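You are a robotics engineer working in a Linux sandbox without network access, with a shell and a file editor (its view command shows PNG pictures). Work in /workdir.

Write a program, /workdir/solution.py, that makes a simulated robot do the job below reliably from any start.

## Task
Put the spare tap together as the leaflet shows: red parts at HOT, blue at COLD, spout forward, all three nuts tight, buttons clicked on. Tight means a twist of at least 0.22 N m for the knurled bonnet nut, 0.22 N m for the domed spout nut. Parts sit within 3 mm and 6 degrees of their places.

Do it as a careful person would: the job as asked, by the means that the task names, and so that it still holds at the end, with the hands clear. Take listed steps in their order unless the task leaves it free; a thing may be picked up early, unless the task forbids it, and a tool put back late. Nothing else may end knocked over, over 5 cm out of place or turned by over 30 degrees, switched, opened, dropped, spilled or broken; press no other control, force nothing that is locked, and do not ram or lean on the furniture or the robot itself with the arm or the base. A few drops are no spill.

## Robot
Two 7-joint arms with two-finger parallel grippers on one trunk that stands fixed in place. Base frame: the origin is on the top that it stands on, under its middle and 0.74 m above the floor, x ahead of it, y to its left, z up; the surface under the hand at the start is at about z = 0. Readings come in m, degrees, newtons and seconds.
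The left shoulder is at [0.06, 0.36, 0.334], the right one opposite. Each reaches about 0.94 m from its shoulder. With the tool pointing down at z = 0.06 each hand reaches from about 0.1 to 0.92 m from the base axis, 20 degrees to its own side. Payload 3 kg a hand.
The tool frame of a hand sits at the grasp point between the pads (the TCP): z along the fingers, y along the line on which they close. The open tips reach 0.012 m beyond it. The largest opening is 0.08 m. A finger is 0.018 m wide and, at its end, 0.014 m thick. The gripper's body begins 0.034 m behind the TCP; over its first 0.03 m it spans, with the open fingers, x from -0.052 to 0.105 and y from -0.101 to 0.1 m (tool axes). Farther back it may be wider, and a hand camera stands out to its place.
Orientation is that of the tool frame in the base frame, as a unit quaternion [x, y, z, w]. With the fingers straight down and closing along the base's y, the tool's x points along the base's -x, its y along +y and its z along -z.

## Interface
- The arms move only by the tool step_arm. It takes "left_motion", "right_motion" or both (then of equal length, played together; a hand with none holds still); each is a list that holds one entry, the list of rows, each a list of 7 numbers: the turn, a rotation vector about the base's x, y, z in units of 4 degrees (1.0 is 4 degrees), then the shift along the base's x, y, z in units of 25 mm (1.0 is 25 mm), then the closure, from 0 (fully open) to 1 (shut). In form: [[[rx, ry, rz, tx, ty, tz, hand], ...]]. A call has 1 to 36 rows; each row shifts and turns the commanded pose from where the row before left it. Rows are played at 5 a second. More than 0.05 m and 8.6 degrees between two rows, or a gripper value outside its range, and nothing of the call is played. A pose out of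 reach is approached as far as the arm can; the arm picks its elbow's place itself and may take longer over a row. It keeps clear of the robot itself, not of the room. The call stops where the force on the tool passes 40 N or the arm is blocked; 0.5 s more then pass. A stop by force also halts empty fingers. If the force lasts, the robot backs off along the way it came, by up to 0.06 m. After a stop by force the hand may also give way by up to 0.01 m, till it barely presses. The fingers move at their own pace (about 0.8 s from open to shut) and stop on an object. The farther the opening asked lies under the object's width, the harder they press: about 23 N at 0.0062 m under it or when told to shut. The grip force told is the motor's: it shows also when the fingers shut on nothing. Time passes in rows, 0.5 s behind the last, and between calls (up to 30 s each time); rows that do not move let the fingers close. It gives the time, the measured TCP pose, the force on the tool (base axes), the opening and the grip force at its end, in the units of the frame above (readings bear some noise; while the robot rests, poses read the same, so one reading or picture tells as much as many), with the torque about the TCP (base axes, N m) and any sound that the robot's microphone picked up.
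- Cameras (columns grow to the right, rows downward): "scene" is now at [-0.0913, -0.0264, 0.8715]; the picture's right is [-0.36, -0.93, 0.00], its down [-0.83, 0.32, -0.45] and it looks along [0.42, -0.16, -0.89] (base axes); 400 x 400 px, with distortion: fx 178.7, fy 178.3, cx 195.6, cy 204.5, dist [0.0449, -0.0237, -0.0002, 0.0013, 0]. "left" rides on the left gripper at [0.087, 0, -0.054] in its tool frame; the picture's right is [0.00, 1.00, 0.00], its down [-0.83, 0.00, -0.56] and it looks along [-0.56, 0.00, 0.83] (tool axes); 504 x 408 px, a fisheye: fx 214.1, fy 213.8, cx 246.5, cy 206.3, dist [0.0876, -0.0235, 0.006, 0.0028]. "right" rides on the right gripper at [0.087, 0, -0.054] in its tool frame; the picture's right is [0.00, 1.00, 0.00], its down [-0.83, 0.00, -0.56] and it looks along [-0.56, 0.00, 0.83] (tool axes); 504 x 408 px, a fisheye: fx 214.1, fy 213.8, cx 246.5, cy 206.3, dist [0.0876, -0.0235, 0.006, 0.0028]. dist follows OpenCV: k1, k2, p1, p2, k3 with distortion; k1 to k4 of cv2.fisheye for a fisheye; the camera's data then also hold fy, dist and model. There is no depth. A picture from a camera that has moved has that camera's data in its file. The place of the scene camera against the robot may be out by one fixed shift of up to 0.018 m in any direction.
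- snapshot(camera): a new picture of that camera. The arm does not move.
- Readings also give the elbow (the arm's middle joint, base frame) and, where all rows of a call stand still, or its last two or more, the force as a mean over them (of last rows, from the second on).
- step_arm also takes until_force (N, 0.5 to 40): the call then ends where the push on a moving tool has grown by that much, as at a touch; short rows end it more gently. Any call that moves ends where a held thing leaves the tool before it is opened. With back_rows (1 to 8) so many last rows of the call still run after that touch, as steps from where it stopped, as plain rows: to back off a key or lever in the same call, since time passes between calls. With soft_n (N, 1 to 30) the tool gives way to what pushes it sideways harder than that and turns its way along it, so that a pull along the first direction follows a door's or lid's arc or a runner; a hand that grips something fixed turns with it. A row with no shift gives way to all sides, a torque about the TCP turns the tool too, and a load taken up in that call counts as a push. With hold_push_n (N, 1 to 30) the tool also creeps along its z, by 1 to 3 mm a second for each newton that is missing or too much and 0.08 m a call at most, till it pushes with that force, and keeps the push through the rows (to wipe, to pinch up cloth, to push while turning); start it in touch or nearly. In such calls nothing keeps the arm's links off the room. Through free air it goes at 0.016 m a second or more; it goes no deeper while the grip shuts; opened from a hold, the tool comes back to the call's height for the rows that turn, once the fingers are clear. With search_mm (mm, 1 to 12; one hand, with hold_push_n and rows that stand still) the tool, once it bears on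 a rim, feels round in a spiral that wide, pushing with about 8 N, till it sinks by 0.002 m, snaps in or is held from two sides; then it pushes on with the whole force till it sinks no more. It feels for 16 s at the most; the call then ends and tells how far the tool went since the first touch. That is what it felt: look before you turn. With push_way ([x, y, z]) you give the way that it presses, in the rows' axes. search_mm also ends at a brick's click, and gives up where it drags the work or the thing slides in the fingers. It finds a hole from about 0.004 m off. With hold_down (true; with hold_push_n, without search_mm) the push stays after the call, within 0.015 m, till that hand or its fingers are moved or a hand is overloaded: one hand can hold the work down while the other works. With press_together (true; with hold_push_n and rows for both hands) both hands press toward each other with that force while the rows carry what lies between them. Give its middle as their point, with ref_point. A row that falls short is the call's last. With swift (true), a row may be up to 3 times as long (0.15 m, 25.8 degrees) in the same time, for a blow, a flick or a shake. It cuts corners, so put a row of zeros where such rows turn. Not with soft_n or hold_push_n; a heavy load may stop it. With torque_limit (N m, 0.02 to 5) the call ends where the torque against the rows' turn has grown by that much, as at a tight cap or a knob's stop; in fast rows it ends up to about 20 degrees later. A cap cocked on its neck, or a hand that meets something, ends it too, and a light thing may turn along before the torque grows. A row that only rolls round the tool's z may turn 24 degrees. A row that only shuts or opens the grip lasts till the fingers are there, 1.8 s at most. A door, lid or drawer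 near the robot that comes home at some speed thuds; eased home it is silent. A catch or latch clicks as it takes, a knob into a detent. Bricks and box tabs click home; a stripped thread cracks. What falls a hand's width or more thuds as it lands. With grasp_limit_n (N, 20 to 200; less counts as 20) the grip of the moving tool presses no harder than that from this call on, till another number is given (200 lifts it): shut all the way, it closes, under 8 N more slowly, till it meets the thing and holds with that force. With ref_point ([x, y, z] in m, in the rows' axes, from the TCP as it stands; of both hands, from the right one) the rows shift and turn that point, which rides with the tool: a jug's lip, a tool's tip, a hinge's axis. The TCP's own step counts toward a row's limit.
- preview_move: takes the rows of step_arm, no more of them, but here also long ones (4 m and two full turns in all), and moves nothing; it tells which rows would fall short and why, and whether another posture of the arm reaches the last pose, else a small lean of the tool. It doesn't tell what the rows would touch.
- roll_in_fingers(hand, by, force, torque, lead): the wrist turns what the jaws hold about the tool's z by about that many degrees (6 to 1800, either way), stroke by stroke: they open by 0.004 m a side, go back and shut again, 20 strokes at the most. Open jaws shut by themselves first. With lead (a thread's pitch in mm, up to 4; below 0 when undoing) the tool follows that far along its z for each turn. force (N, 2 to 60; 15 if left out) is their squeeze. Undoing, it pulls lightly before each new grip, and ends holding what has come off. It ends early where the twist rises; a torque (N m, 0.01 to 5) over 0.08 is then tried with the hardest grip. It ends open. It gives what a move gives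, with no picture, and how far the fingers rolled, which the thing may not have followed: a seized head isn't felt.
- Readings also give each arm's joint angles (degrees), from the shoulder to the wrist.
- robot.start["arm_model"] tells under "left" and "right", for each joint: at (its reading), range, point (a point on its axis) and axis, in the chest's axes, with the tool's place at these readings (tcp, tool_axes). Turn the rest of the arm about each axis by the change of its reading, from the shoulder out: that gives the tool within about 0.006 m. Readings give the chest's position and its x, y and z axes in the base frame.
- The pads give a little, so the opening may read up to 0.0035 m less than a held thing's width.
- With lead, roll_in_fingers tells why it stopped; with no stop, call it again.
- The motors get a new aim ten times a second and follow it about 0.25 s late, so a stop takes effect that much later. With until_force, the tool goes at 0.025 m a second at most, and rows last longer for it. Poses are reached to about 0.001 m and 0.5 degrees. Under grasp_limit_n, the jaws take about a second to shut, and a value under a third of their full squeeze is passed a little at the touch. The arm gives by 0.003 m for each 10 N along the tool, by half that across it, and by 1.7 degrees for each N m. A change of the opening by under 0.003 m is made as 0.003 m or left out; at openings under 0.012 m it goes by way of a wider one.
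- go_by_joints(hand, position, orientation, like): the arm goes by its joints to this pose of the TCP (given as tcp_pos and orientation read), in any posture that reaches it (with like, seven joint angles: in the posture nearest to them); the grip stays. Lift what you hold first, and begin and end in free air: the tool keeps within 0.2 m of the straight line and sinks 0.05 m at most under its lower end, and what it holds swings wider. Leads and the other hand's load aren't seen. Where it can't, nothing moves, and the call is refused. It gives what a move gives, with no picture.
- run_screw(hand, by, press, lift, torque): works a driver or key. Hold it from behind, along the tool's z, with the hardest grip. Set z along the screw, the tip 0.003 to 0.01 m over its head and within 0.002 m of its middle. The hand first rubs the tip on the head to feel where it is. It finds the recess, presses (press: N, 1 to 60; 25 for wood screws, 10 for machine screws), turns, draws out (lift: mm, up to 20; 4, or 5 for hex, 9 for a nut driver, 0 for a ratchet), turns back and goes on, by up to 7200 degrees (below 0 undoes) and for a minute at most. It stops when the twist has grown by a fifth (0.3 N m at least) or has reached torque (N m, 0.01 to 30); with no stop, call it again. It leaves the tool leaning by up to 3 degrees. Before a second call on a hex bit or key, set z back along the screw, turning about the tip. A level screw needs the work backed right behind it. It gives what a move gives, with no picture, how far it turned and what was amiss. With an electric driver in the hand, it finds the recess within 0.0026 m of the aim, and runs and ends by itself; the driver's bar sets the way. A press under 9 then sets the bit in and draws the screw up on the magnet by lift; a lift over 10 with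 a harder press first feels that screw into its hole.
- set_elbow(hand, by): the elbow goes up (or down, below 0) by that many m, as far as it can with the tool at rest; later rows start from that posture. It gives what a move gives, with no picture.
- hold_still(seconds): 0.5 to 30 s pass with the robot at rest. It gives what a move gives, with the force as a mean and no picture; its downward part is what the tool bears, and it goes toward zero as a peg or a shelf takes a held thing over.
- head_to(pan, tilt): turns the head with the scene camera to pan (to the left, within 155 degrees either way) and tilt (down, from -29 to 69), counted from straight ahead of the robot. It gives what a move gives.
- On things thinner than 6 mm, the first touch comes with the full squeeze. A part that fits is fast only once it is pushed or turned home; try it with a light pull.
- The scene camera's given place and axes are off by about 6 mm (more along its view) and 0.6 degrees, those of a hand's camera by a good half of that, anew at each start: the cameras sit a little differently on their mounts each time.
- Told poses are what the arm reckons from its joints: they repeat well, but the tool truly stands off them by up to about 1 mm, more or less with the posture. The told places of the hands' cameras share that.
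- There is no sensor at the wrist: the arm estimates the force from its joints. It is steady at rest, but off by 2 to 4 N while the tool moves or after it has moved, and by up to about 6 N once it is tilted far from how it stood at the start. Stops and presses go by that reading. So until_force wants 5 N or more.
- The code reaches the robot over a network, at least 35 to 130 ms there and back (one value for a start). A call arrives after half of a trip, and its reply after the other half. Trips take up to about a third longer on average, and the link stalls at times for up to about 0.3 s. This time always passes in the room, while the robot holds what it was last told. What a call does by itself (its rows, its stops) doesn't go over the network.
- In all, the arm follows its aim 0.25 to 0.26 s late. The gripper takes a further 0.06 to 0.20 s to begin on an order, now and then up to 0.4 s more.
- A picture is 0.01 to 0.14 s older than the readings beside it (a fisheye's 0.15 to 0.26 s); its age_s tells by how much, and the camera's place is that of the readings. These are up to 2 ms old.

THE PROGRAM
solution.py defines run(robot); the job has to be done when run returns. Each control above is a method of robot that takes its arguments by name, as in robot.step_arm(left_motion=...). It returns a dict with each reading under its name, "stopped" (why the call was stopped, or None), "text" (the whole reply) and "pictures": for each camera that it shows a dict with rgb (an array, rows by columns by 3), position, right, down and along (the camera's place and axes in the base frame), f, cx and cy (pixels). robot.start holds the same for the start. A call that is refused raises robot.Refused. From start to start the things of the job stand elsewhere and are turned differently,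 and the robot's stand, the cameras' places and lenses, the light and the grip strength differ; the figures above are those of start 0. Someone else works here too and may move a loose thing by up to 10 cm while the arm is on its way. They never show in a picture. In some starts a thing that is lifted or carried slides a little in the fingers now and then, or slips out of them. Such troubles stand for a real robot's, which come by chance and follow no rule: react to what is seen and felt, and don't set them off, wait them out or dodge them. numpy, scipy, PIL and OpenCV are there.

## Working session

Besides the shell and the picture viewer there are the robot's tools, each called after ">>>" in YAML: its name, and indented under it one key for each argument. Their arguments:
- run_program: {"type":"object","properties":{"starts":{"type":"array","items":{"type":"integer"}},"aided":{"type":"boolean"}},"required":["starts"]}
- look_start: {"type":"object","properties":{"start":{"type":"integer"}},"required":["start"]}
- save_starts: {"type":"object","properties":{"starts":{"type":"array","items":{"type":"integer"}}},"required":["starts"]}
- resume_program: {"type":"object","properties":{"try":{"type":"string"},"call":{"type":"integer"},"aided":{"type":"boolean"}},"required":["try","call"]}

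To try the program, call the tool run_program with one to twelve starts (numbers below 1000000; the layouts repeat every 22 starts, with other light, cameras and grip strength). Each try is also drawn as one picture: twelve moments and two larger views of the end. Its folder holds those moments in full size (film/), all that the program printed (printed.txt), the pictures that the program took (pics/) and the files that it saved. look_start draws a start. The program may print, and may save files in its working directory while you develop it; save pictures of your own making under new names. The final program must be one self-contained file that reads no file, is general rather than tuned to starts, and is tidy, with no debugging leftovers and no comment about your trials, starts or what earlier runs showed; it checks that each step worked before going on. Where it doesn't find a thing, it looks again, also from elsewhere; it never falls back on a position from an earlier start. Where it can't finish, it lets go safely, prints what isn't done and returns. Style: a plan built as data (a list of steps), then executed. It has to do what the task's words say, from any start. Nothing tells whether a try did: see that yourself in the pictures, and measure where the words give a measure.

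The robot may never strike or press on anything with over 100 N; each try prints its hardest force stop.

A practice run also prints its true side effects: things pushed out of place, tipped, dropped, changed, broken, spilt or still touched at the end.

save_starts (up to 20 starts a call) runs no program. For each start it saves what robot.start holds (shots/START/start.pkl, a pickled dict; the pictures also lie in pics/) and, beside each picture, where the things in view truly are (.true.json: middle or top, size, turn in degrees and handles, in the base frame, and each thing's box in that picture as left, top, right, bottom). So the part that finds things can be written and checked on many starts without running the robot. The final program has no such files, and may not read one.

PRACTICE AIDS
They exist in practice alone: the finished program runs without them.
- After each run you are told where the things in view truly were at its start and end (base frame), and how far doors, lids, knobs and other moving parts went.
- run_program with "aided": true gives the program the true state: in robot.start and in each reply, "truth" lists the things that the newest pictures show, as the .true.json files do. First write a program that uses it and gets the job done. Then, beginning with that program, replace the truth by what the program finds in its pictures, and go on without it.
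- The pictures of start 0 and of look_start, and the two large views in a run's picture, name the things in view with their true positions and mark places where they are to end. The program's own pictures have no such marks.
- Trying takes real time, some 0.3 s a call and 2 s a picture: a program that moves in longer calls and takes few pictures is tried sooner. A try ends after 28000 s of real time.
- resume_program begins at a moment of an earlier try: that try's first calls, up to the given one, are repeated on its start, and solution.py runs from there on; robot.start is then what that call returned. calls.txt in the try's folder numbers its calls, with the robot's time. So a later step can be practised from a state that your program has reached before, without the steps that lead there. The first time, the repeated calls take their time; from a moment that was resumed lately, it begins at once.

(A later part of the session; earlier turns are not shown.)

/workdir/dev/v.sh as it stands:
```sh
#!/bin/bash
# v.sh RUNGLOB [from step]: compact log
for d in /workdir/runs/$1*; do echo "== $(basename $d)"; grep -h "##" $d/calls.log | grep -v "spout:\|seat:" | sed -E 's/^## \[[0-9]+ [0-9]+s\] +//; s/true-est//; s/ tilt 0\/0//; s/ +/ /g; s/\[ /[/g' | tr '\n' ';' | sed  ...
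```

```bash
cd /workdir; dev/v.sh 042_start0; dev/v.sh 042_start17 9 | cut -c1-1500;  dev/v.sh 042_start9 11 | cut -c1-900
```

```text
== 042_start0
tap [440.4 -199.7 -0. ] -0.05 [array([-1.6, 2. , 2.7, 1.5, 3.2, 2.1]), array([-1.2, 1.8, 4.5, -1. , -0.6, 4.7])];close bearing ring [274.2 -252.4] right lean20 None;scan [274.2 -252.4 3.5];
 0 rubber seat at HOT;close rubber seat [202.5 -261.3] right lean30 0.89 moved [-0.3 0.3] [-0.2 0.1 0. ];held [0.4 -0.3 1. ] tilt 3/0 op14.4;held [-0.4 0.5 1.1] tilt 3/0 op14.4;held [-0.1 0.2 1.1] tilt 3/0 op14.4;port [-0.1 -0.1];foot 0.3 [2.4 -0.8 -0.3] ;done [-0.4 0.8 0. ];
 1 rubber seat at COLD;close rubber seat [483. -47.] right lean0 0.81 moved [-0.6 0. ] [-0.4 -0. 0. ];c48 SHOVE unsuited;scan [510.4 -54.5 5.3];close rubber seat [506. -52.5] right lean7 0.91 moved [0.4 0.7] [-0.5 -0.2 0. ];c15 ;held [-1.5 -0.2 -0. ] op14.8;held [-0.5 0.5 0.6] op14.8;held [-0.3 -0.3 0.6] op14.8;port [-0.4 -0.4];foot 0.4 [0.2 0.3 -0.3] ;done [0.1 0.1 0. ];
 2 red cartridge at HOT;close red cartridge [293.2 116.9] right lean0 0.89 moved [-0.4 0.5] [0.2 0.6 0. ];held [0.2 -0.4 0. ] op8.5;held [0.3 0. -0.4] op8.5;held [-0.5 -0.3 0.6] op8.5;port [-0.3 -0.5];foot -0.6 [1.4 -3.4 0.2] ;done [-0.2 0.2 0. ];
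 3 blue cartridge at COLD;close blue cartridge [215.8 -56.5] right lean0 0.85 moved [-0.6 0. ] [-0.2 0.5 0. ];held [-0.2 0.5 0. ] op8.5;held [0.5 1.6 1. ] op8.5;held [0.7 1.3 2. ] op8.5;port [-0.3 -0.6];foot -0.9 [2.1 -1.2 0. ] ;done [1. 0.3 0. ];
 4 bonnet nut at HOT;close bonnet nut [137.8 40.5] right lean0 0.64 moved [-1.1 -0.6] [0.3 1.2 0. ];held [0.3 1.2 0. ] op33.5;held [0.9 1.1 0.4] op33.5;held [1.5 0.7 0.4] op33.5;port [0. 0.];foot 0.8 [0.4 -1.2 1.1] ;turned 1305;done [-0.5 -0.3 0. ];
 5 bonnet nut at COLD;close bonnet nut [391.3 71. ] right lean0 0.97 moved [-1.5 0.2] [0.1 0.7 0. ];held [0.1 0.7 -1. ] op33.5;held [-0.8 1.2 -0.6] op33.5;held [-0.6 0.9 -0.6] op33.5;port [0. 0.];foot 1.1 [1.7 -2.6 -0.2] ;turned 1131;done [-0.3 -0.3 0. ];
 6 knob at HOT;close knob [472.9 8.8] right lean10 0.80 moved [-0.5 0.1] [-0.5 0.1 0. ];held [0.5 1.1 0. ] op45.4;held [-0.2 0.1 -0.6] op45.4;held [0.5 -0.3 0.4] op45.4;port [0. 0.];foot 0.4 [0.9 -1.6 -1.3] ;done [-0.5 0.7 -0. ];
 7 knob at COLD;close knob [337.8 -108.8] right lean0 0.79 moved [-0.8 -0.5] [-0.1 0.4 0. ];held [-1.1 -0.6 0. ] op44.3;held [-0.7 0.6 -1.4] op44.3;held [0.2 0.6 -1.4] op44.3;port [0. 0.];foot -0.1 [1.2 -0.1 0.6] ;done [0.7 -0.3 -0. ];
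 8 red button at HOT;close red button [346.8 -222.3] right lean15 0.81 moved [-0.8 0.7] [0. -0.4 0. ];held [-0.6 -0.3 -0.3] op17.1;held [-0.7 0.1 -0.7] op17.1;held [-0.2 0.5 -0.7] tilt 1/0 op17.1;port [0. 0.];foot 0.5 [1.9 -0.9 -1.9] heard: snap;done [-0.5 0.7 0. ];
 9 blue button at COLD;close blue button [285.3 -308.7] right lean20 0.80 moved [-0.3 0.5] [-0. 0.2 0. ];held [0.1 0.1 0. ] op16.9;held [0.2 0.7 0.4] op16.9;held [-0.5 -0.3 -0.4] op16.9;port [0. 0.];foot 0.3 [1.9 -2.8 -0.5] heard: snap;done [0.7 -0.3 0. ];
 10 diverter on the post;close diverter [310.2 28.7] right lean0 0.85 moved [-0.2 -0.8] [-0. 0.1 0. ];held [-0. 0.1 -0. ] op7.0;held [-0.2 -0. -0.1] op7.0;held [-0.4 0.7 -0.1] op7.0;port [0. -0.5];foot 0.4 [1. -0.5 -0.6] ;done [-0.4 0.2 0. ];
 11 bearing ring on the post;close bearing ring [311.6 -183.8] right lean0 0.97 moved [-1. 0.2] [0.4 -0.5 0. ];held [0.4 0.5 -0. ] op36.5;held [-0.1 0.8 -0.1] op36.5;held [-0.4 0.7 -0.1] op36.5;port [0.6 -0.1];foot -0.0 [-3.4 -0.8 1.4] ;done [-1. -0.2 -0. ];
 12 spout on the post;close spout [237.4 -549. ] right lean21 0.58 moved [0.9 0.1] [-1.2 0.4 -0.9] tilt 16/14 yaw 159.0/160;c11 unsuited;held [-0.2 0.4 -0.9] tilt 15/14 yaw 159.0/160 op17.6;scan [360. -620.1 21.9];set aside spout [282.1 -619.9 2.5];close spout [282.1 -619.9] right lean11 0.59 moved [0.8 1.3] [0.1 -0.1 0.1] tilt 11/11 yaw 90.0/91;held [-0.6 0. -0.6] tilt 11/11 yaw 90.0/91 op17.6;held [-0.4 -0.4 -0.1] tilt 3/0 yaw -90.0/270 op17.6;held [-0.2 1.2 0.1] tilt 1/0 yaw -91.0/-90 op17.6;held [-0. 1.9 -1.1] tilt 1/0 yaw -91.0/270 op17.6;held [-0.4 2.4 -1.1] tilt 1/0 yaw -91.0/270 op17.6;held [-1.1 2.6 -0.1] tilt 1/0 yaw -91.0/270 op17.6;foot -0.0 [-1.5 -3.5 -1.6];
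 13 spout facing forward;spout z58.4 [-1.4 0.1 -1. ] tilt 3/2 yaw -90.0/270;
 14 bearing ring on the post;close bearing ring [333.7 -319.6] right lean0 0.97 moved [-0.4 -0.1] [-0.3 -0.4 0. ];held [-1. 0.3 -0. ] op36.7;held [-0.2 -0. -0.1] op36.7;held [-0.4 0.7 -0.1] op36.7;port [0.2 0.1];foot 1.5 [-0.3 -3.1 1.2] ;done [-0.6 -0.4 1. ] tilt 3/0;
 15 domed nut on the post;close domed nut [508.2 99.3] right lean0 0.85 moved [-0.5 0.8] [0.2 -0. -0. ];held [0.2 -0. -0. ] op37.3;held [0.4 -0.6 -0.1] op37.3;held [-0.4 -0.3 0.9] op37.3;port [0.2 -0. ];foot 0.5 [-0.2 -1.6 1.4] ;turned 1112;done [-0.6 -0.2 0. ];
 16 spout facing forward;TROUBLE the spout does not show on its post @ carry_out>swivel>sight_fitted_spout;
 16 spout facing forward;TROUBLE the spout does not show on its post @ carry_out>swivel>sight_fitted_spout;
 16 spout facing forward;TROUBLE the spout does not show on its post @ carry_out>swivel>sight_fitted_spout;
 16 spout facing forward;TROUBLE the spout does not show on its post @ carry_out>swivel>sight_fitted_spout;
 16 spout facing forward;TROUBLE the spout does not show on its post @ carry_out>swivel>sight_fitted_spout;
 16 spout facing forward;TROUBLE the spout does not show on its post @ carry_out>swivel>sight_fitted_spout;end;

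== 042_start17
 9 blue button at COLD;close blue button [298.6 -269.5] left lean15 0.66 moved [-0.8 1.7] [1.2 -1.2 0. ];c19 unsuited;held [0.2 -0.2 -0. ] op16.9;set aside blue button [392. 83.9 0. ];close blue button [392. 83.9] right lean0 0.73 moved [0.5 -0.2] [0.5 -0.7 0. ];held [0.5 -1.7 -0. ] op16.9;held [-0.2 -0.9 -1.6] op16.7;held [-0.4 -1.2 -1.6] op16.7;port [0. 0.];foot 2.3 [-1.7 4.5 -0.4] heard: snap;done [0.6 -0.2 0. ];
 10 diverter on the post;close diverter [175.7 96.7] right lean0 0.86 moved [-0. -1.1] [0.3 0.4 0. ];held [0.3 -0.6 0. ] op7.0;held [-0.2 0.1 -0.1] op7.0;held [-0.4 -0.2 -0.1] op7.0;port [0.9 -0.2];foot 0.9 [0.8 0.3 -1.2] ;done [-0.3 0. 0. ];
 11 bearing ring on the post;close bearing ring [248.6 116.7] right lean0 0.96 moved [2.1 -0.5] [0.3 -0.2 0. ];held [0.3 -0.2 -0. ] op36.7;held [-0.5 0.1 -1.1] op36.7;held [0.6 -0.2 -1.1] op36.7;port [0.5 -0.9];foot 0.0 [-1.1 0.7 -1. ] ;done [0.1 0.7 -0. ];
 12 spout on the post;close spout [344.1 -510.1] right lean11 0.89 moved [-0.5 -0.5] [-0.9 -0. 1.5] tilt 11/11 yaw 0.0/-0;held [0.1 -0. 1.5] tilt 11/11 yaw 0.0/-0 op17.5;held [0.6 -0.2 1.9] tilt 2/0 yaw -91.0/270 op17.5;held [0.6 2. 0.9] tilt 1/0 yaw -91.0/270 op17.5;held [0.4 1.2 -0.1] tilt 1/0 yaw -90.0/270 op17.5;held [1. 2.1 0.9] tilt 1/0 yaw -91.0/270 op17.5;held [0.5 2.5 0.9] tilt 1/0 yaw -91.0/270 op17.5;held [2. 2.4 0.9] yaw -91.0/270 op17.5;foot 0.0 [-0.4 0.6 -2.9];
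 13 spout facing forward;spout z58.1 [0.2 -0. -1.2] tilt 3/1 yaw -91.0/269;
 14 bearing ring on the post;close bearing ring [106.4 -236.8] right lean45 0.96 moved [-0.1 -0. ] [0.7 -0.1 0. ];c22 unsuited;held [0.7 -3.5 1. ] tilt 1/0 op35.5;TROUBLE the right arm was stopped: stopped in row 24 (right hand): the held thing left the tool; t @ carry_out>fetch>set_aside>try_go>follow;scan [247.4 115.8 49.1];
 14 bearing ring on the post;scan [448. -182. 0.];scan [96. -280. 0.];scan [448. -252. 0.];scan [96. -2. 0.];scan [96. -442. 0.];scan [566. -378. 0.];scan [490. 64. 0.];scan [592. 70. 0.];scan [142. -388. 0.];scan [492. -382. 0.];scan [344. -2. 0.];scan [662. -374. 0.];TROUBLE a bearing ring is nowhere to be seen @ carry_out>fetch>find;
 14 bearing ring on the post;scan [662. 220. 0.];scan [50. -58. 0.];scan [50. 58. 0.];scan [334. -294. 0.];scan [40. -238. 0.];scan [40. -168. 0.];scan [40. 128. 0.];scan [70. 192. 0.];scan [90. -118. 0.];scan [102. -204. 0.];scan [106. 100. 0.];scan [124. 238. 0.];TROUBLE a bearing ring is nowhere to be seen @ carry_out>fetch>find;
 14 bearing ring on the post;scan [134. -62. 0.];scan [136. 164. 0.];scan [150. 44. 0.];scan [152. -154. 0.];scan [156. -318. 0.];scan [158. -246. 0.];scan [180. -448. 0.];scan [186. 272. 0.];scan [196. 202. 0.];scan [208. -196. 0.];scan [208. -112. 0.];scan [218. -284. 0.];TROUBLE a bearing ring is nowhere to be seen @ carry_out>fetch>find;
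 14 bearing ring on the post;scan [232. -46. 0.];scan [232. 24. 0.];scan [250. -448. 0.];scan [252. 244. 0.];scan [264. -154. 0.];scan [268. -234. 0.];scan [280. 178. 0.];scan [284. 308. 0.];scan [288. -88. 0.];scan [294. 58. 0.];scan [320. -448. 0.];scan [322. 234. 0.];TROUBLE a bearing ring is nowhere to be seen @ carry_out>fetch>find;
 14 bearing ring on the post;scan [324. -192. 0.];scan [324. 122. 0.];scan [354. 298. 0.];scan [366. 178. 0.];scan [382. -346. 0.];scan [386. 86. 0.];scan [390. -448. 0.];scan [396. 242. 0.];scan [422. 316. 0.];scan [428. 142. 0.];scan [448. -322. 0.];scan [458. 206. 0.];TROUBLE a bearing ring is nowhere to be seen @ carry_out>fetch>find;end;

== 042_start9
 11 bearing ring on the post;close bearing ring [89. -207.9] left lean15 0.92 moved [-0.6 0.6] [0.5 0.3 0. ];c9 unsuited;held [0.5 0.3 -1. ] op36.7;set aside bearing ring [247.9 99.9 0. ];close bearing ring [247.9 99.9] right lean0 0.97 moved [0.9 -0.4] [0.3 0.5 0. ];held [0.3 -0.5 -0. ] op36.0;held [-0.4 0.7 -1.5] op36.0;held [0.7 0.1 -1.5] op36.0;port [0.2 -0.2];foot -21.4 [-0.3 -1.1 1.9] ;done [-0.3 0.2 -0. ];
 12 spout on the post;close spout [395.2 -451.5] right lean21 0.74 moved [-1.1 -0.1] [0.7 1.1 -1.9] tilt 0/1 yaw -98.0/262;c10 unsuited;held [-0.3 0.1 -1.9] tilt 0/1 yaw -98.0/262 op17.3;scan [344. -652.1 24.1];set aside spout [276.1 -613.4 3.3];close spout [276.1 -613.4] right lean12 0.93 moved [0.2 -0.1] [-0.4 -1.2 1.6] tilt 11/11 yaw 60.0/61;held [-0.4 -0.2 0.6] tilt 11/11 yaw 60.0/61 op17.3;held [0.3 -0.2 1.9] tilt 4/0 yaw -131.0/230 op17.3;held [1.5 1.7 0.9] yaw -131.0/230 op17.3;held [1.4 1.3 0.9] yaw -131.0/230 op17.3;held [0.4 2.5 -0.1] tilt 1/0 yaw -131.0/230 op17.3;held [1.9 2. 1.9] yaw -132.0/230 op17.3;foot 0.0 [-1.1 1.3 -1.7];
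 13 spout facing forward;spout z58.3 [-0.3 -0.3 -1.8] tilt 2/2 yaw -132.0/227;swing 42.8;TROUBLE the spout does not show on its post @ carry_out>swivel>sight_fitted_spout;
 13 spout facing forward;spout z58.2 [-0.3 -1.1 -0.2] tilt 3/2 yaw -90.0/-90;
 14 bearing ring on the post;close bearing ring [58.7 -110.9] left lean40 0.98 moved [0.4 0.2] [0.9 0.7 0. ];c12 unsuited;held [0.9 0.7 1. ] op36.0;set aside bearing ring [247.9 99.9 -0. ];close bearing ring [247.9 99.9] right lean0 0.97 moved [0.2 -0.2] [-0.1 0.4 0. ];held [-0.1 0.4 -1. ] op36.7;held [0.3 -0.2 -1. ] op36.7;held [0.9 0. -1.1] op36.7;port [0. 0.6];foot 2.3 [-0.4 -1.6 1.1] ;done [-0.2 -0.5 1. ] tilt 3/0;
 15 domed nut on the post;close domed nut [302.6 -72.7] right lean0 0.79 moved [-0. 0.5] [0.4 0.2 -0. ];held [0.4 0.2 -0. ] op37.4;held [0.9 0. -0.1] op37.4;held [-0.1 0. -0.1] op37.4;port [-0.2 0.2];foot 0.7 [-0.8 -1.7 0.2] ;turned 1108;done [0.1 -0.2 0. ];
 16 spout facing forward;TROUBLE the spout does not show on its post @ carry_out>swivel>sight_fitted_spout;
 16 spout facing forward;TROUBLE the spout does not show on its post @ carry_out>swivel>sight_fitted_spout;
 16 spout facing forward;TROUBLE the spout does not show on its post @ carry_out>swivel>sight_fitted_spout;
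 16 spout facing forward;TROUBLE the spout does not show on its post @ carry_out>swivel>sight_fitted_spout;
 16 spout facing forward;TROUBLE the spout does not show on its post @ carry_out>swivel>sight_fitted_spout;
 16 spout facing forward;TROUBLE the spout does not show on its post @ carry_out>swivel>sight_fitted_spout;end;
```

```bash
cd /workdir; for s in 14 2 9; do echo "== $s"; grep -n "stopped" runs/042_start$s/calls.log | grep -v "until_force\|torque_limit" | cut -c1-260 | head -3; done; echo; grep -n "held thing" -B4 runs/042_start17/calls.log | cut -c1-210; echo; grep -n "would fall" runs/042_start2/calls.log | cut -c1-250 | tail -3; dev/v.sh 042_start2 5 | head -3 | cut -c1-700;  dev/v.sh 042_start18 12 | head -5 | cut -c1-700
```

```text
== 14
== 2
185:188 284 lower r 2 rz0 dz0.0 c1.00 {'hold_push_n': 8, 'search_mm': 4, 'push_way': [0, 0, -1]} [ 441.  -302.2   74.4] F [-1.   0.9  1.2] Tz0.16 op14.4 gf17 ['stopped in row 2 (right hand): the force on the tool passed '] 
262:256 358 lower r 2 rz0 dz0.0 c1.00 {'hold_push_n': 8, 'search_mm': 4, 'push_way': [0, 0, -1]} [ 441.  -301.8  102.2] F [-1.3  0.8  0.2] Tz0.09 op8.0 gf44 ['stopped in row 2 (right hand): it sank and bears again, or i'] 
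386:370 536 lower r 2 rz0 dz0.0 c1.00 {'hold_push_n': 8, 'search_mm': 4, 'push_way': [0, 0, -1]} [ 440.1 -301.8   81.7] F [-0.3  1.8  1.6] Tz0.12 op31.9 gf39 ['stopped in row 2 (right hand): it sank and bears again, or i'] 
== 9
694:651 923 lower r 2 rz0 dz0.0 c1.00 {'hold_push_n': 8, 'search_mm': 4, 'push_way': [0, 0, -1]} [ 389.3 -249.6   79.6] F [-0.3 -1.1  1.9] Tz0.10 op36.0 gf32 ['stopped in row 2 (right hand): it sank and bears again, or i'] 

602-588 891 take r 5 rz0 dz36.0 c1.00  [375.5 116.5  65.8] F [-1.2 -0.3 -0.9] Tz-0.24 op44.1 gf33  
603-589 892 carry_out r 1 rz0 dz0.0 c1.00  [375.4 116.6  65.8] F [-1.1 -0.2 -0.8] Tz-0.22 op44.1 gf33  
604-590 snapshot {'camera': 'right'} []
605-## [590 892s]    held true-est [-0.7  1.4  0. ] tilt 0/0 op44.1
606:592 894 come_over r 18 rz-40 dz94.6 c1.00  [411.1  19.6 170.4] F [-0.1  0.4 -1.3] Tz-0.14 op0.0 gf0 ['heard: thud', 'stopped in row 7 (right hand): the held thing left the tool;'] 
607:## [592 894s] TROUBLE the right arm was stopped: stopped in row 7 (right hand): the held thing left the tool; th @ carry_out>come_over>try_go>follow
--
921-879 1281 carry_out r 1 rz0 dz0.0 c1.00  [ 109.7 -228.9   55.8] F [-1.2 -0.8  1. ] Tz0.15 op35.5 gf34  
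922-880 snapshot {'camera': 'right'} []
923-## [880 1281s]    held true-est [ 0.7 -3.5  1. ] tilt 1/0 op35.5
924-881 preview_move {} ['right hand would fall short: row 13 (row 13: the arm would meet the other arm; short by 0.009 m and 0.0 degrees; another posture of the arm reaches the last pose)']
925:883 1287 set_aside r 25 rz-60 dz0.0 c1.00  [253.7 120.3  61.5] F [-2.2 -0.8  2.1] Tz0.23 op0.0 gf25 ['stopped in row 24 (right hand): the held thing left the tool'] 
926:## [883 1287s] TROUBLE the right arm was stopped: stopped in row 24 (right hand): the held thing left the tool; t @ carry_out>fetch>set_aside>try_go>follow

843:775 preview_move {} ['left hand would fall short: row 21, 22, 23, 24, 25 (row 21: the arm would meet the other arm; short by 0.033 m and 5.0 degrees; no clear posture reaches the last pose from here; it does with the tool ']
844:776 preview_move {} ['left hand would fall short: row 22, 23, 24, 25 (row 22: the arm would meet the other arm; short by 0.012 m and 1.0 degrees; no clear posture reaches the last pose from here; it does with the tool turn']
845:777 preview_move {} ['left hand would fall short: row 21, 22, 23, 24, 25 (row 21: the arm would meet the other arm; short by 0.033 m and 5.0 degrees; no clear posture reaches the last pose from here; it does with the tool ']
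== 042_start2
 5 bonnet nut at COLD;close bonnet nut [327.5 59.5] right lean0 0.94 moved [1.3 0.4] [-0.8 -0.9 0. ];held [0.2 -0.9 -1. ] op33.3;held [0.2 -1. -0.6] op33.1;held [0.5 -0.1 -3.6] op32.9;port [0. 0.];TROUBLE the bonnet nut at COLD does not go in @ carry_out>lower;set aside bonnet nut [440.1 -556.1 0. ];
 5 bonnet nut at COLD;close bonnet nut [440.1 -556.1] right lean0 0.97 moved [1.9 -0.5] [-1.1 0.6 0. ];held [-1.1 -0.4 -0. ] op33.6;held [0.2 0. 0.4] op33.4;held [-0.5 -0.1 1.4] op33.4;port [0. 0.];foot 1.0 [-0.3 -0.8 0.5] ;turned 1129;done [-0.5 -0.1 0. ];
== 042_start18
 12 spout on the post;close spout [239.3 -367. ] right lean10 0.65 moved [-0.1 0.8] [0.2 -0.2 -0.4] tilt 11/11 yaw 84.0/84;TROUBLE the hand met something over the spout @ carry_out>fetch>take>come_down;
 12 spout on the post;close spout [239.2 -366.2] right lean12 0.75 moved [1.2 0.8] [-0.7 -0.6 -1.2] tilt 11/10 yaw 84.0/85;c14 unsuited;held [-0.7 -0.6 -1.2] tilt 11/10 yaw 84.0/85 op17.5;scan [344. -604.1 23.8];set aside spout [276. -564.5 2.4];close spout [276. -564.5] right lean11 0.80 moved [0.6 0.1] [-0.5 -1.2 1.1] tilt 11/11 yaw 60.0/60;held [-0.5 -0.2 1.1] tilt 12/11 yaw 60.0/60 op17.8;held [-0.3 0.1 -0.1] tilt 4/0 yaw -91.0/-90 op17.8;held [0.3 1.9 0.9] yaw -91.0/-90 op17.8;held [0.2 2. 0.9] yaw -91.0/-90 op17.8;foot -0.0 [-0.4 -2.2 0.8];
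 13 spout facing forward;spout z57.1 [-0.7 1. -0.7] tilt 3/1 yaw -90.0/-90;
 14 bearing ring on the post;close bearing ring [172.7 -362.2] right lean45 0.96 moved [0.7 0.2] [-0.4 -0.1 0. ];c40 SHOVE unsuited;scan [215.8 -337.4 3.5];close bearing ring [211.5 -341.5] right lean35 0.95 moved [0.6 0.5] [-0.1 -0.1 0. ];c19 unsuited;held [0.2 -0.4 -0. ] op36.7;set aside bearing ring [344.1 -572.1 -0. ];close bearing ring [344.1 -572.1] right lean0 0.97 moved [0.3 -0.2] [-0.4 0.3 0. ];held [-0.4 0.3 -0. ] op37.1;held [-0.1 0.4 0.9] op37.1;held [-0.3 0.1 -0.1] op37.1;port [-0.1 0.3];foot 1.9 [-2.3 -1.5 5.5] ;done [-0.3 -0.2 1. ] tilt 3/0;
```

```bash
cd /workdir; grep -n "force on the tool pass\|40 N" runs/042_start{14,2,9}/calls.log | cut -c1-330; echo; sed -n 179,187p runs/042_start2/calls.log | cut -c1-420; echo; dev/v.sh 042_start2 0 | sed -n 3,7p | cut -c1-420; dev/v.sh 042_start17 6 | sed -n 2,4p | cut -c1-500; sed -n 688,696p runs/042_start9/calls.log | cut -c1-300
```

```text
runs/042_start14/calls.log:871:822 1245 screw r 23 rz-271 dz-1.1 c1.00 {'torque_limit': 0.35} [ 440.7 -300.7  116.9] F [-0.3 -2.2  0.3] Tz-0.05 op36.5 gf36 ['stopped in row 22 (right hand): the force on the tool passed'] 
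runs/042_start2/calls.log:185:188 284 lower r 2 rz0 dz0.0 c1.00 {'hold_push_n': 8, 'search_mm': 4, 'push_way': [0, 0, -1]} [ 441.  -302.2   74.4] F [-1.   0.9  1.2] Tz0.16 op14.4 gf17 ['stopped in row 2 (right hand): the force on the tool passed '] 
runs/042_start9/calls.log:114:120 200 lower r 11 rz0 dz-15.2 c1.00 {'until_force': 6.0} [ 389.9 -147.8   74.2] F [-1.6 -0.6  2.1] Tz0.00 op14.6 gf18 ['stopped in row 10 (right hand): the force on the tool passed'] 

184 snapshot {'camera': 'right'} []
## [184 278s]    held true-est [-0.5 -0.1  0.6] tilt 4/0 op14.4
## [184 278s]   port [0.6 0.3]
185 280 lower r 3 rz0 dz-22.0 c1.00  [ 441.2 -302.    84.9] F [-0.5  0.4  0.7] Tz0.07 op14.4 gf18  
186 282 lower r 11 rz0 dz-15.2 c1.00 {'until_force': 6.0} [ 441.4 -302.3   77.6] F [-0.3  0.   1.4] Tz0.14 op14.4 gf17 ['stopped in row 8 (right hand): the force on the tool changed'] 
187 283 lower r 6 rz0 dz-8.1 c1.00 {'until_force': 8.399999999999999} [ 441.2 -302.3   77.1] F [-1.   0.2  1. ] Tz0.10 op14.4 gf17 ['stopped in row 3 (right hand): the force on the tool changed'] 
188 284 lower r 2 rz0 dz0.0 c1.00 {'hold_push_n': 8, 'search_mm': 4, 'push_way': [0, 0, -1]} [ 441.  -302.2   74.4] F [-1.   0.9  1.2] Tz0.16 op14.4 gf17 ['stopped in row 2 (right hand): the force on the tool passed '] 
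   TEXT 
## [188 284s]   foot 0.4 [-1.   0.9  1.2] 

 0 rubber seat at HOT;close rubber seat [434.9 88.8] right lean0 0.90 moved [1. -0.2] [-0.9 0.4 0. ];held [0.1 0.4 1. ] tilt 1/0 op14.3;held [-0.2 -0.1 0.6] tilt 1/0 op14.3;held [-0.3 -0.1 0.6] tilt 1/0 op14.3;port [0.5 -0.2];foot 0.5 [-0.5 1.1 0.7] ;done [-1.8 0.1 0. ];
 1 rubber seat at COLD;close rubber seat [330.5 190.9] right lean0 0.89 moved [1. -0.5] [-0.5 0.6 0. ];held [-0.5 0.6 1. ] tilt 4/0 op14.4;held [-0.5 -0.3 0.6] tilt 4/0 op14.4;held [-0.5 -0.1 0.6] tilt 4/0 op14.4;port [0.6 0.3];foot 0.4 [-1. 0.9 1.2] ;done [-1.1 -1.4 0. ];
 2 red cartridge at HOT;close red cartridge [428. 2.1] right lean0 0.91 moved [0.5 -0. ] [-0.6 -0. 0. ];held [-0.6 -0. 0. ] tilt 1/0 op8.0;held [-0.3 0.2 -0.4] op8.0;held [-0.3 -0.1 -0.4] op8.0;port [0.7 -0.2];foot 0.2 [-0.3 1.8 0.2] ;done [0. 0.1 0. ];
 3 blue cartridge at COLD;close blue cartridge [174.2 -70. ] right lean0 0.95 moved [1.1 1. ] [-1.3 -1. 0. ];held [-0.3 -1. 0. ] op8.0;held [-0.6 -1.5 0.5] op8.0;held [0.5 -1.1 0.6] op8.0;port [0.2 0.4];foot 0.2 [-1.3 0.8 0.2] ;done [-0.7 -0.5 0. ];
 4 bonnet nut at HOT;close bonnet nut [318.9 134.5] right lean0 0.97 moved [-0.3 0.4] [0.4 -0.9 0. ];held [0.4 0.1 0. ] op33.6;held [-0. 0.5 -0.6] tilt 1/0 op33.6;held [-0.3 -0.1 -0.6] tilt 1/0 op33.6;port [0. 0.];foot 0.9 [-1.1 0.3 0.6] ;turned 1174;done [-0.3 -0.1 0. ];
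 6 knob at HOT;close knob [225.7 -197.3] right lean30 0.87 moved [0.2 0.2] [0.1 0.1 0. ];held [0.1 0.1 -0. ] op45.0;held [0.6 0.8 0.4] op45.0;held [0.6 0.8 0.4] op45.0;port [0. 0.];foot -0.2 [0.8 -0.7 0.5] ;done [0.6 0.8 -0. ];
 7 knob at COLD;close knob [374.5 118.4] right lean0 0.59 moved [1.2 -1.8] [-0.7 1.4 0. ];held [-0.7 1.4 0. ] op44.1;TROUBLE the right arm was stopped: stopped in row 7 (right hand): the held thing left the tool; th @ carry_out>come_over>try_go>follow;scan [411.1 19.7 159.4];
 7 knob at COLD;close knob [325.4 29.2] right lean0 0.67 moved [0.4 -0.5] [-0.7 1.2 0. ] tilt 180/0;held [0.3 0.2 0. ] tilt 180/0 op45.0;held [0.1 0.5 0.4] tilt 180/0 op44.6;held [0.6 0.8 -0.6] tilt 180/0 op44.6;port [0. 0.];foot 0.3 [-1.1 -0.3 -0.1] ;done [0.6 0.8 -0. ] tilt 180/0;
647 snapshot {'camera': 'right'} []
## [647 912s]    held true-est [ 0.7  0.1 -1.5] tilt 0/0 op36.0
## [647 912s]   port [ 0.2 -0.2]
648 913 lower r 3 rz0 dz-23.4 c1.00  [ 390.3 -250.   121.9] F [-0.4 -1.   0.3] Tz-0.03 op36.0 gf32  
649 915 lower r 15 rz-0 dz-21.1 c1.00 {'until_force': 6.0} [ 390.4 -250.   116.3] F [-0.9 -0.1  0.9] Tz-0.06 op36.0 gf31 ['stopped in row 6 (right hand): the force on the tool changed'] 
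650 916 lower r 11 rz0 dz-15.3 c1.00 {'until_force': 8.399999999999999} [ 390.1 -250.   115.8] F [-1.4 -0.7 -1.6] Tz-0.07 op36.0 gf32 ['stopped in row 4 (right hand): the force on the tool changed'] 
651 923 lower r 2 rz0 dz0.0 c1.00 {'hold_push_n': 8, 'search_mm': 4, 'push_way': [0, 0, -1]} [ 389.3 -249.6   79.6] F [-0.3 -1.1  1.9] Tz0.10 op36.0 gf32 ['stopped in row 2 (right hand): it sank and bears again, or i'] 
   TEXT 
## [651 923s]   foot -21.4 [-0.3 -1.1  1.9] 
```

```bash
cd /workdir; sed -n 864,895p runs/042_start14/calls.log | cut -c1-200; grep -h "thud\|held thing" runs/0[34]*/calls.log | cut -c1-190
```

```text
818 1237 sight_port r 1 rz0 dz0.0 c1.00  [ 440.7 -299.5  146.1] F [-0.3  0.5  1. ] Tz0.05 op36.5 gf37  
819 snapshot {'camera': 'right'} []
## [819 1237s]    held true-est [ 0.8  2.6 -0.1] tilt 0/0 op36.5
## [819 1237s]   port [ 0.6 -0.7]
820 1238 lower r 3 rz0 dz-22.0 c1.00  [ 441.4 -299.8  123.8] F [-1.8  0.7  0.8] Tz-0.08 op36.5 gf36  
821 1240 lower r 9 rz0 dz-12.9 c1.00 {'until_force': 6.0} [ 441.  -300.   117.4] F [-1.3  0.5  2.3] Tz-0.10 op36.5 gf36 ['stopped in row 6 (right hand): the force on the tool changed'] 
## [821 1240s]   foot 2.6 [-1.3  0.5  2.3] 
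822 1245 screw r 23 rz-271 dz-1.1 c1.00 {'torque_limit': 0.35} [ 440.7 -300.7  116.9] F [-0.3 -2.2  0.3] Tz-0.05 op36.5 gf36 ['stopped in row 22 (right hand): the force on the tool passed'] 
823 1246 screw r 1 rz0 dz0.0 c0.35  [ 440.5 -300.8  117.1] F [ 0.  -0.2  1. ] Tz-0.05 op52.4 gf0  
824 1249 screw r 11 rz229 dz-3.0 c0.35  [ 440.6 -300.8  113.6] F [-1.3  0.3  2.1] Tz-0.13 op52.4 gf0  
825 1250 screw r 1 rz0 dz0.0 c0.35  [ 440.6 -300.7  113.7] F [-1.1  0.4  2.2] Tz-0.13 op52.4 gf0  
826 1251 screw r 1 rz0 dz0.0 c1.00 {'grasp_limit_n': 32} [ 440.6 -300.5  113.7] F [-1.1  0.5  2.3] Tz-0.14 op37.5 gf29  
827 1252 screw r 2 rz0 dz0.0 c1.00  [ 440.6 -300.5  113.7] F [-1.1  0.4  2.3] Tz-0.12 op37.5 gf30  
828 1259 screw r 23 rz-269 dz-1.1 c1.00 {'torque_limit': 0.35} [ 440.4 -300.4  112.9] F [-2.8 -0.2  1.1] Tz-0.14 op37.5 gf30  
829 1260 screw r 1 rz0 dz0.0 c0.35  [ 440.9 -301.4  113.9] F [-0.4 -0.6  0.7] Tz-0.01 op51.6 gf0  
830 1264 screw r 13 rz270 dz1.4 c0.35  [ 440.5 -301.1  115.3] F [-0.2 -0.7  0.8] Tz-0.17 op51.6 gf0  
831 1264 screw r 1 rz0 dz0.0 c0.35  [ 440.3 -301.2  114.8] F [-0.1 -0.9  0.7] Tz-0.11 op51.6 gf0  
832 1266 screw r 1 rz0 dz0.0 c1.00 {'grasp_limit_n': 32} [ 440.3 -300.8  114.8] F [ 0.  -0.6  0.6] Tz-0.05 op37.3 gf29  
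833 1267 screw r 2 rz0 dz0.0 c1.00  [ 440.3 -300.8  114.8] F [ 0.  -0.9  0.5] Tz-0.07 op37.3 gf29  
834 1273 screw r 23 rz-270 dz-1.1 c1.00 {'torque_limit': 0.35} [ 440.2 -300.5  113.5] F [ 0.6  0.2 -0.6] Tz-0.17 op37.3 gf29  
835 1274 screw r 1 rz0 dz0.0 c0.35  [ 440.2 -300.7  114.5] F [-1.2  0.1 -0.1] Tz-0.17 op52.4 gf0  
836 1278 screw r 13 rz270 dz-0.3 c0.35  [ 440.6 -300.9  114.6] F [ 0.1 -0.2  0.4] Tz-0.08 op52.4 gf0  
837 1278 screw r 1 rz0 dz0.0 c0.35  [ 440.6 -300.9  114.7] F [ 0.1 -0.2  0.4] Tz-0.07 op52.4 gf0  
838 1280 screw r 1 rz0 dz0.0 c1.00 {'grasp_limit_n': 32} [ 440.4 -300.7  114.5] F [0.4 0.6 0. ] Tz0.01 op37.3 gf29  
839 1281 screw r 2 rz0 dz0.0 c1.00  [ 440.4 -300.7  114.5] F [0.8 0.5 0. ] Tz0.08 op37.3 gf28  
840 1287 screw r 23 rz-269 dz-1.1 c1.00 {'torque_limit': 0.35} [ 440.3 -300.6  113.4] F [ 2.1 -1.  -3.2] Tz0.02 op37.3 gf29  
841 1289 screw r 1 rz0 dz0.0 c0.35  [ 440.2 -300.6  114.1] F [ 0.1 -1.3 -0.1] Tz-0.07 op52.4 gf0  
842 1292 screw r 13 rz270 dz0.3 c0.35  [ 440.7 -300.9  114.5] F [-0.7 -0.9  0.6] Tz-0.23 op52.4 gf0  
843 1293 screw r 1 rz0 dz0.0 c0.35  [ 440.6 -300.9  114.5] F [-0.6 -0.9  0.4] Tz-0.26 op52.4 gf0  
844 1294 screw r 1 rz0 dz0.0 c1.00 {'grasp_limit_n': 32} [ 440.6 -300.6  114.5] F [-0.7 -0.9  0.6] Tz-0.30 op37.3 gf29  
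845 1295 screw r 2 rz0 dz0.0 c1.00  [ 440.6 -300.6  114.5] F [-0.7 -0.9  0.5] Tz-0.28 op37.3 gf29  
846 1298 screw r 23 rz-270 dz-1.1 c1.00 {'torque_limit': 0.35} [ 440.4 -301.   114.2] F [-0.4  0.4  0.4] Tz-0.17 op37.3 gf29 ['stopped in row 8 (right hand): the torque grew by the amount'] 
625 977 lower r 3 rz0 dz-23.0 c1.00  [ 442.1 -197.1  128.4] F [3.3 0.5 5.1] Tz-0.11 op19.2 gf29 ['stopped in row 3 (right hand): the held thing left the tool;'] 
## [625 977s] 13 Trouble: the right arm was stopped: stopped in row 3 (right hand): the held thing left the tool; the commanded pose is now the measured one @ carry_out:1840 > lower:1772 > m
319 503 take r 5 rz0 dz36.0 c1.00  [287.1 -70.7  65. ] F [ 0.1 -0.6  0.6] Tz-0.23 op6.5 gf0 ['stopped in row 5 (right hand): the held thing left the tool;'] 
## [319 503s] 7 Trouble: the right arm was stopped: stopped in row 5 (right hand): the held thing left the tool; the commanded pose is now the measured one @ carry_out:1838 > fetch:1633 > ta
592 931 take l 5 rz0 dz36.0 c1.00  [ 198.  -262.6   55.4] F [ 0.9 -0.8 -1.9] Tz-0.13 op5.9 gf0 ['stopped in row 5 (left hand): the held thing left the tool; '] 
## [592 931s] 13 Trouble: the left arm was stopped: stopped in row 5 (left hand): the held thing left the tool; the commanded pose is now the measured one @ carry_out:1838 > fetch:1633 > tak
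249 377 set_aside r 9 rz0 dz-34.0 c1.00 {'until_force': 6} [ 312.7 -641.2   53.8] F [ 0.7 -2.7 -0.7] Tz-0.11 op0.0 gf22 ['stopped in row 4 (right hand): the held thing left the tool;'] 
135 217 take r 5 rz0 dz36.0 c1.00  [236.6 193.8  77.1] F [ 1.1 -2.8 -0.2] Tz-0.14 op0.0 gf18 ['stopped in row 5 (right hand): the held thing left the tool;'] 
## [135 217s] 10 Trouble: the right arm was stopped: stopped in row 5 (right hand): the held thing left the tool; the commanded pose is now the measured one @ carry_out:1973 > fetch:1781 > t
282 406 take l 4 rz0 dz36.0 c1.00  [ 255.4 -305.9   73.8] F [ 0.5 -1.1 -2.6] Tz-0.09 op0.0 gf18 ['stopped in row 4 (left hand): the held thing left the tool; '] 
## [282 406s] 12 Trouble: the left arm was stopped: stopped in row 4 (left hand): the held thing left the tool; the commanded pose is now the measured one @ carry_out:1973 > fetch:1781 > tak
592 894 come_over r 18 rz-40 dz94.6 c1.00  [411.1  19.6 170.4] F [-0.1  0.4 -1.3] Tz-0.14 op0.0 gf0 ['heard: thud', 'stopped in row 7 (right hand): the held thing left the tool;'] 
## [592 894s] TROUBLE the right arm was stopped: stopped in row 7 (right hand): the held thing left the tool; th @ carry_out>come_over>try_go>follow
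883 1287 set_aside r 25 rz-60 dz0.0 c1.00  [253.7 120.3  61.5] F [-2.2 -0.8  2.1] Tz0.23 op0.0 gf25 ['stopped in row 24 (right hand): the held thing left the tool'] 
## [883 1287s] TROUBLE the right arm was stopped: stopped in row 24 (right hand): the held thing left the tool; t @ carry_out>fetch>set_aside>try_go>follow
```

```bash
cd /workdir; cat src/e_spout.py
```

```text
# ---------------------------------------------------------------- finding the spout

SPOUT_SHAPE = Shape([((0, 0, 0), (0, 0, 29.8), 18.85), ((16, 0, 14.4), (158, 0, 60), 8), ((158, 0, 60), (163, 0, 55.3), 8),
                     ((163, 0, 55.3), (165.4, 0, 44.7), 8), ((165.4, 0, 44.7), (166.4, 0, 31), 9.7)],
                    [((0, 0, 0), 13.8), ((0, 0, 29.8), 13.8)])
SPOUT = Kind("spout", SPOUT_SHAPE, Grip(0.0, 0.018), None)
SPOUT_AT_REST = turn("y", 11.5)     # upright on a table, on its hub and its nozzle
TUBE_ROOT, TUBE_END = SPOUT_SHAPE.pieces[1][:2]
TUBE_WAY = unit(TUBE_END - TUBE_ROOT)
TUBE = Pose(TUBE_ROOT, turn("y", -np.degrees(np.arcsin(TUBE_WAY[2]))))     # x along the tube, z over it
HUB_TOP = Shape.turned([(28.3, 29.8, 18.85)], [(29.8, 14.9), (28.3, 13.6)])
HUB_FOOT = Shape.turned([(0.9, 1.0, 13.6)])     # the opening, as it shows through the bore


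def stripes(views, grid, known, count):
    """Pale stripes as wide as the spout's tube, each as (middle, direction)."""
    best, headings = np.zeros(grid.shape), np.zeros(grid.shape)
    for z in (0.015, 0.03, 0.045, 0.06):
        pale = fuse(views, grid, z, lambda layer: whiteness(layer.rgb) - 4, screened=False)[0]
        for heading in range(0, 180, 6):
            turned = Turned(grid, heading)
            tone = turned.of(pale)
            ridge = turned.strip(tone, (0.025, 0.005)) - np.maximum(*(turned.strip(tone, (0.025, 0.003), (0, side)) for side in (-0.0131, 0.0131)))
            score = turned.back(np.minimum(*(turned.strip(ridge, (0, 0), (end, 0)) for end in (-0.025, 0.025))))
            headings, best = np.where(score > best, heading, headings), np.maximum(score, best)
    for _, xy in grid.peaks(best * ~known, 0.04, 0.05)[:count]:
        yield vec(*xy, 0), turn("z", headings[grid.cells(xy)])[:, 0]


def tube_in_space(views, middle, way):
    """Two points on the axis of the tube whose stripe was seen here."""
    stations, aside, heights = np.linspace(-0.04, 0.04, 9), np.arange(-0.018, 0.019, 1.5 * MM), np.arange(0.006, 0.08, 3 * MM)
    s, l, z = np.meshgrid(stations, aside, heights, indexing="ij")
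    points = middle + s[..., None] * way + l[..., None] * cross(UP, way) + z[..., None] * UP
    score = np.zeros(s.shape)
    for view in views:
        normal = unit(cross(way, points - view.pose.p))
        rgb, shown = view.colours(points + np.multiply.outer(vec(-10, 10, -5.5, -2, 2, 5.5) * MM, normal))
        tone = whiteness(rgb)
        score += shown.all(0) * np.clip(tone[2:].mean(0) - tone[:2].mean(0), -0.2, 0.8)
    l0, z0, l1, z1 = np.indices(s.shape[1:] * 2).reshape(4, -1)
    total = sum(score[k, np.rint(l0 + (l1 - l0) * f).astype(int), np.rint(z0 + (z1 - z0) * f).astype(int)]
                for k, f in enumerate(np.linspace(0, 1, len(stations))))
    k = int(total.argmax())
    return points[0, l0[k], z0[k]], points[-1, l1[k], z1[k]]


def gleam(views, pose, shifts=((0, 0, 0),)):
    """How well the spout's skin is pale wherever it mirrors the ceiling, for each shift of the pose."""
    groups = np.minimum(SPOUT_SHAPE.owner, 2)
    total, count = np.zeros((3, len(shifts))), np.full((3, len(shifts)), 1.0)
    for view in views:
        eye = pose.local(view.pose.p)
        sight = unit(eye - SPOUT_SHAPE.skin)
        facing = (sight * SPOUT_SHAPE.normals).sum(1)
        mirrored = (2 * facing[:, None] * SPOUT_SHAPE.normals - sight) @ pose.R[2]
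        bright = np.flatnonzero((facing > 0.3) & (mirrored > 0.1))
        bright = bright[~SPOUT_SHAPE.hides(eye, SPOUT_SHAPE.skin[bright])]
        rgb, shown = view.colours(pose @ SPOUT_SHAPE.skin[bright] + np.asarray(shifts)[:, None])
        weights = (groups[bright] == np.arange(3)[:, None]) * facing[bright]
        total += weights @ (shown * paper(rgb) * ramp(rgb[..., 1], 60, 100)).T
        count += weights @ shown.T
    return (total / count).mean(0)


def fit_spout(views, pose, reaches=(4, 2.5, 1.5, 1.5)):
    """The pose drawn onto the edges, and how well it then fits."""
    pose, share = fit_pose(views, SPOUT_SHAPE, pose, [0.005] * 3 + [0.15] * 3, reaches)
    return Sighting(SPOUT, pose, float(3.2 * share * gleam(views, pose)[0] * silhouette(views, SPOUT_SHAPE, pose, whiteness, 0.25)[0]))


def spout_guesses(views, middle, way):
    """Poses of a spout whose tube shows as this stripe, the likeliest first."""
    a, b = tube_in_space(views, middle, way)
    guesses = []
    for axis, roll in itertools.product((unit(b - a), unit(a - b)), range(0, 360, 15)):
        R = turn(axis, roll) @ Rotation.align_vectors([axis, UP], [TUBE_WAY, UP], [1e4, 1])[0].as_matrix()
        pose = Pose((a + b) / 2 - R @ (TUBE_ROOT + TUBE_END) / 2, R)
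        shifts = np.outer(np.arange(-0.06, 0.061, 2.5 * MM), axis)
        scores = gleam(views, pose, shifts) * (silhouette(views, SPOUT_SHAPE, pose, whiteness, 0.25, shifts) + 0.3)
        guesses.append((scores.max(), pose + shifts[scores.argmax()]))
    return [pose for _, pose in sorted(guesses, key=lambda guess: -guess[0])]


def find_spout(views, grid, ground, last=None):
    """A sighting of the spout in any attitude, or None; ground holds the heights of what it may lie on."""
    def best_fit(near, poses):
        found = [fit_spout(near, pose, (6, 4, 2.5, 1.5, 1.5)) for pose in poses]
        return max(found, key=lambda seen: seen.score * above_ground(seen.skin))

    def above_ground(skin):
        return ramp(np.mean(skin[:, 2] < ground[TABLE.cells(skin)] - 0.008), 0.3, 0.1)

    def polished(near, seen):
        if not FAINT < seen.score < SURE:
            return seen
        return best_fit(near, [seen.pose @ TUBE @ Pose(vec(slide, 0, 0), turn("x", roll)) @ TUBE.inverse()
                               for slide in (-0.006, 0, 0.006) for roll in (-12, 0, 12)])
    found = [polished(views, best_fit(views, [last]))] if last else []
    for middle, way in stripes(views, grid, cv2.dilate(ground, disc(2))[TABLE.cells(grid.xy)] > 0.048, 4):
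        near = nearest_views(views, middle + 0.03 * UP, 5)
        if len(near) > 1 and all(seen.score < 0.55 for seen in found):
            found.append(polished(near, best_fit(near, spout_guesses(near, middle, way)[:6])))
    found = [seen for seen in found if seen.score * above_ground(seen.skin) > 0.3]
    return max(found, key=lambda seen: seen.score, default=None)


def hub_in_view(view, pose):
    """The spout's pose from a look down its bore, or None: the top rims give the hub's place, the bottom rim its lean."""
    shifts = (level_shifts(0.007, 0.4 * MM)[:, None] + np.outer(np.arange(-0.01, 0.0101, MM), UP)).reshape(-1, 3)
    pose = pose + shifts[silhouette([view], HUB_TOP, pose, None, 12, shifts).argmax()]
    pose, share = fit_pose([view], HUB_TOP, pose, [0.001] * 3 + [FIXED] * 3, (1.5, 1.5))
    shifts = level_shifts(0.004, 0.15 * MM)
    scores = silhouette([view], HUB_FOOT, pose, goldenness, -0.6, shifts) + silhouette([view], HUB_FOOT, pose, whiteness, 0.8, shifts)
    top = Pose(pose @ (UP * SPOUT.height))
    lean = np.concatenate([np.zeros(3), cross(shifts[scores.argmax()], UP) / SPOUT.height])
    return top.nudged(lean) @ top.inverse() @ pose if share > 0.2 else None
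```

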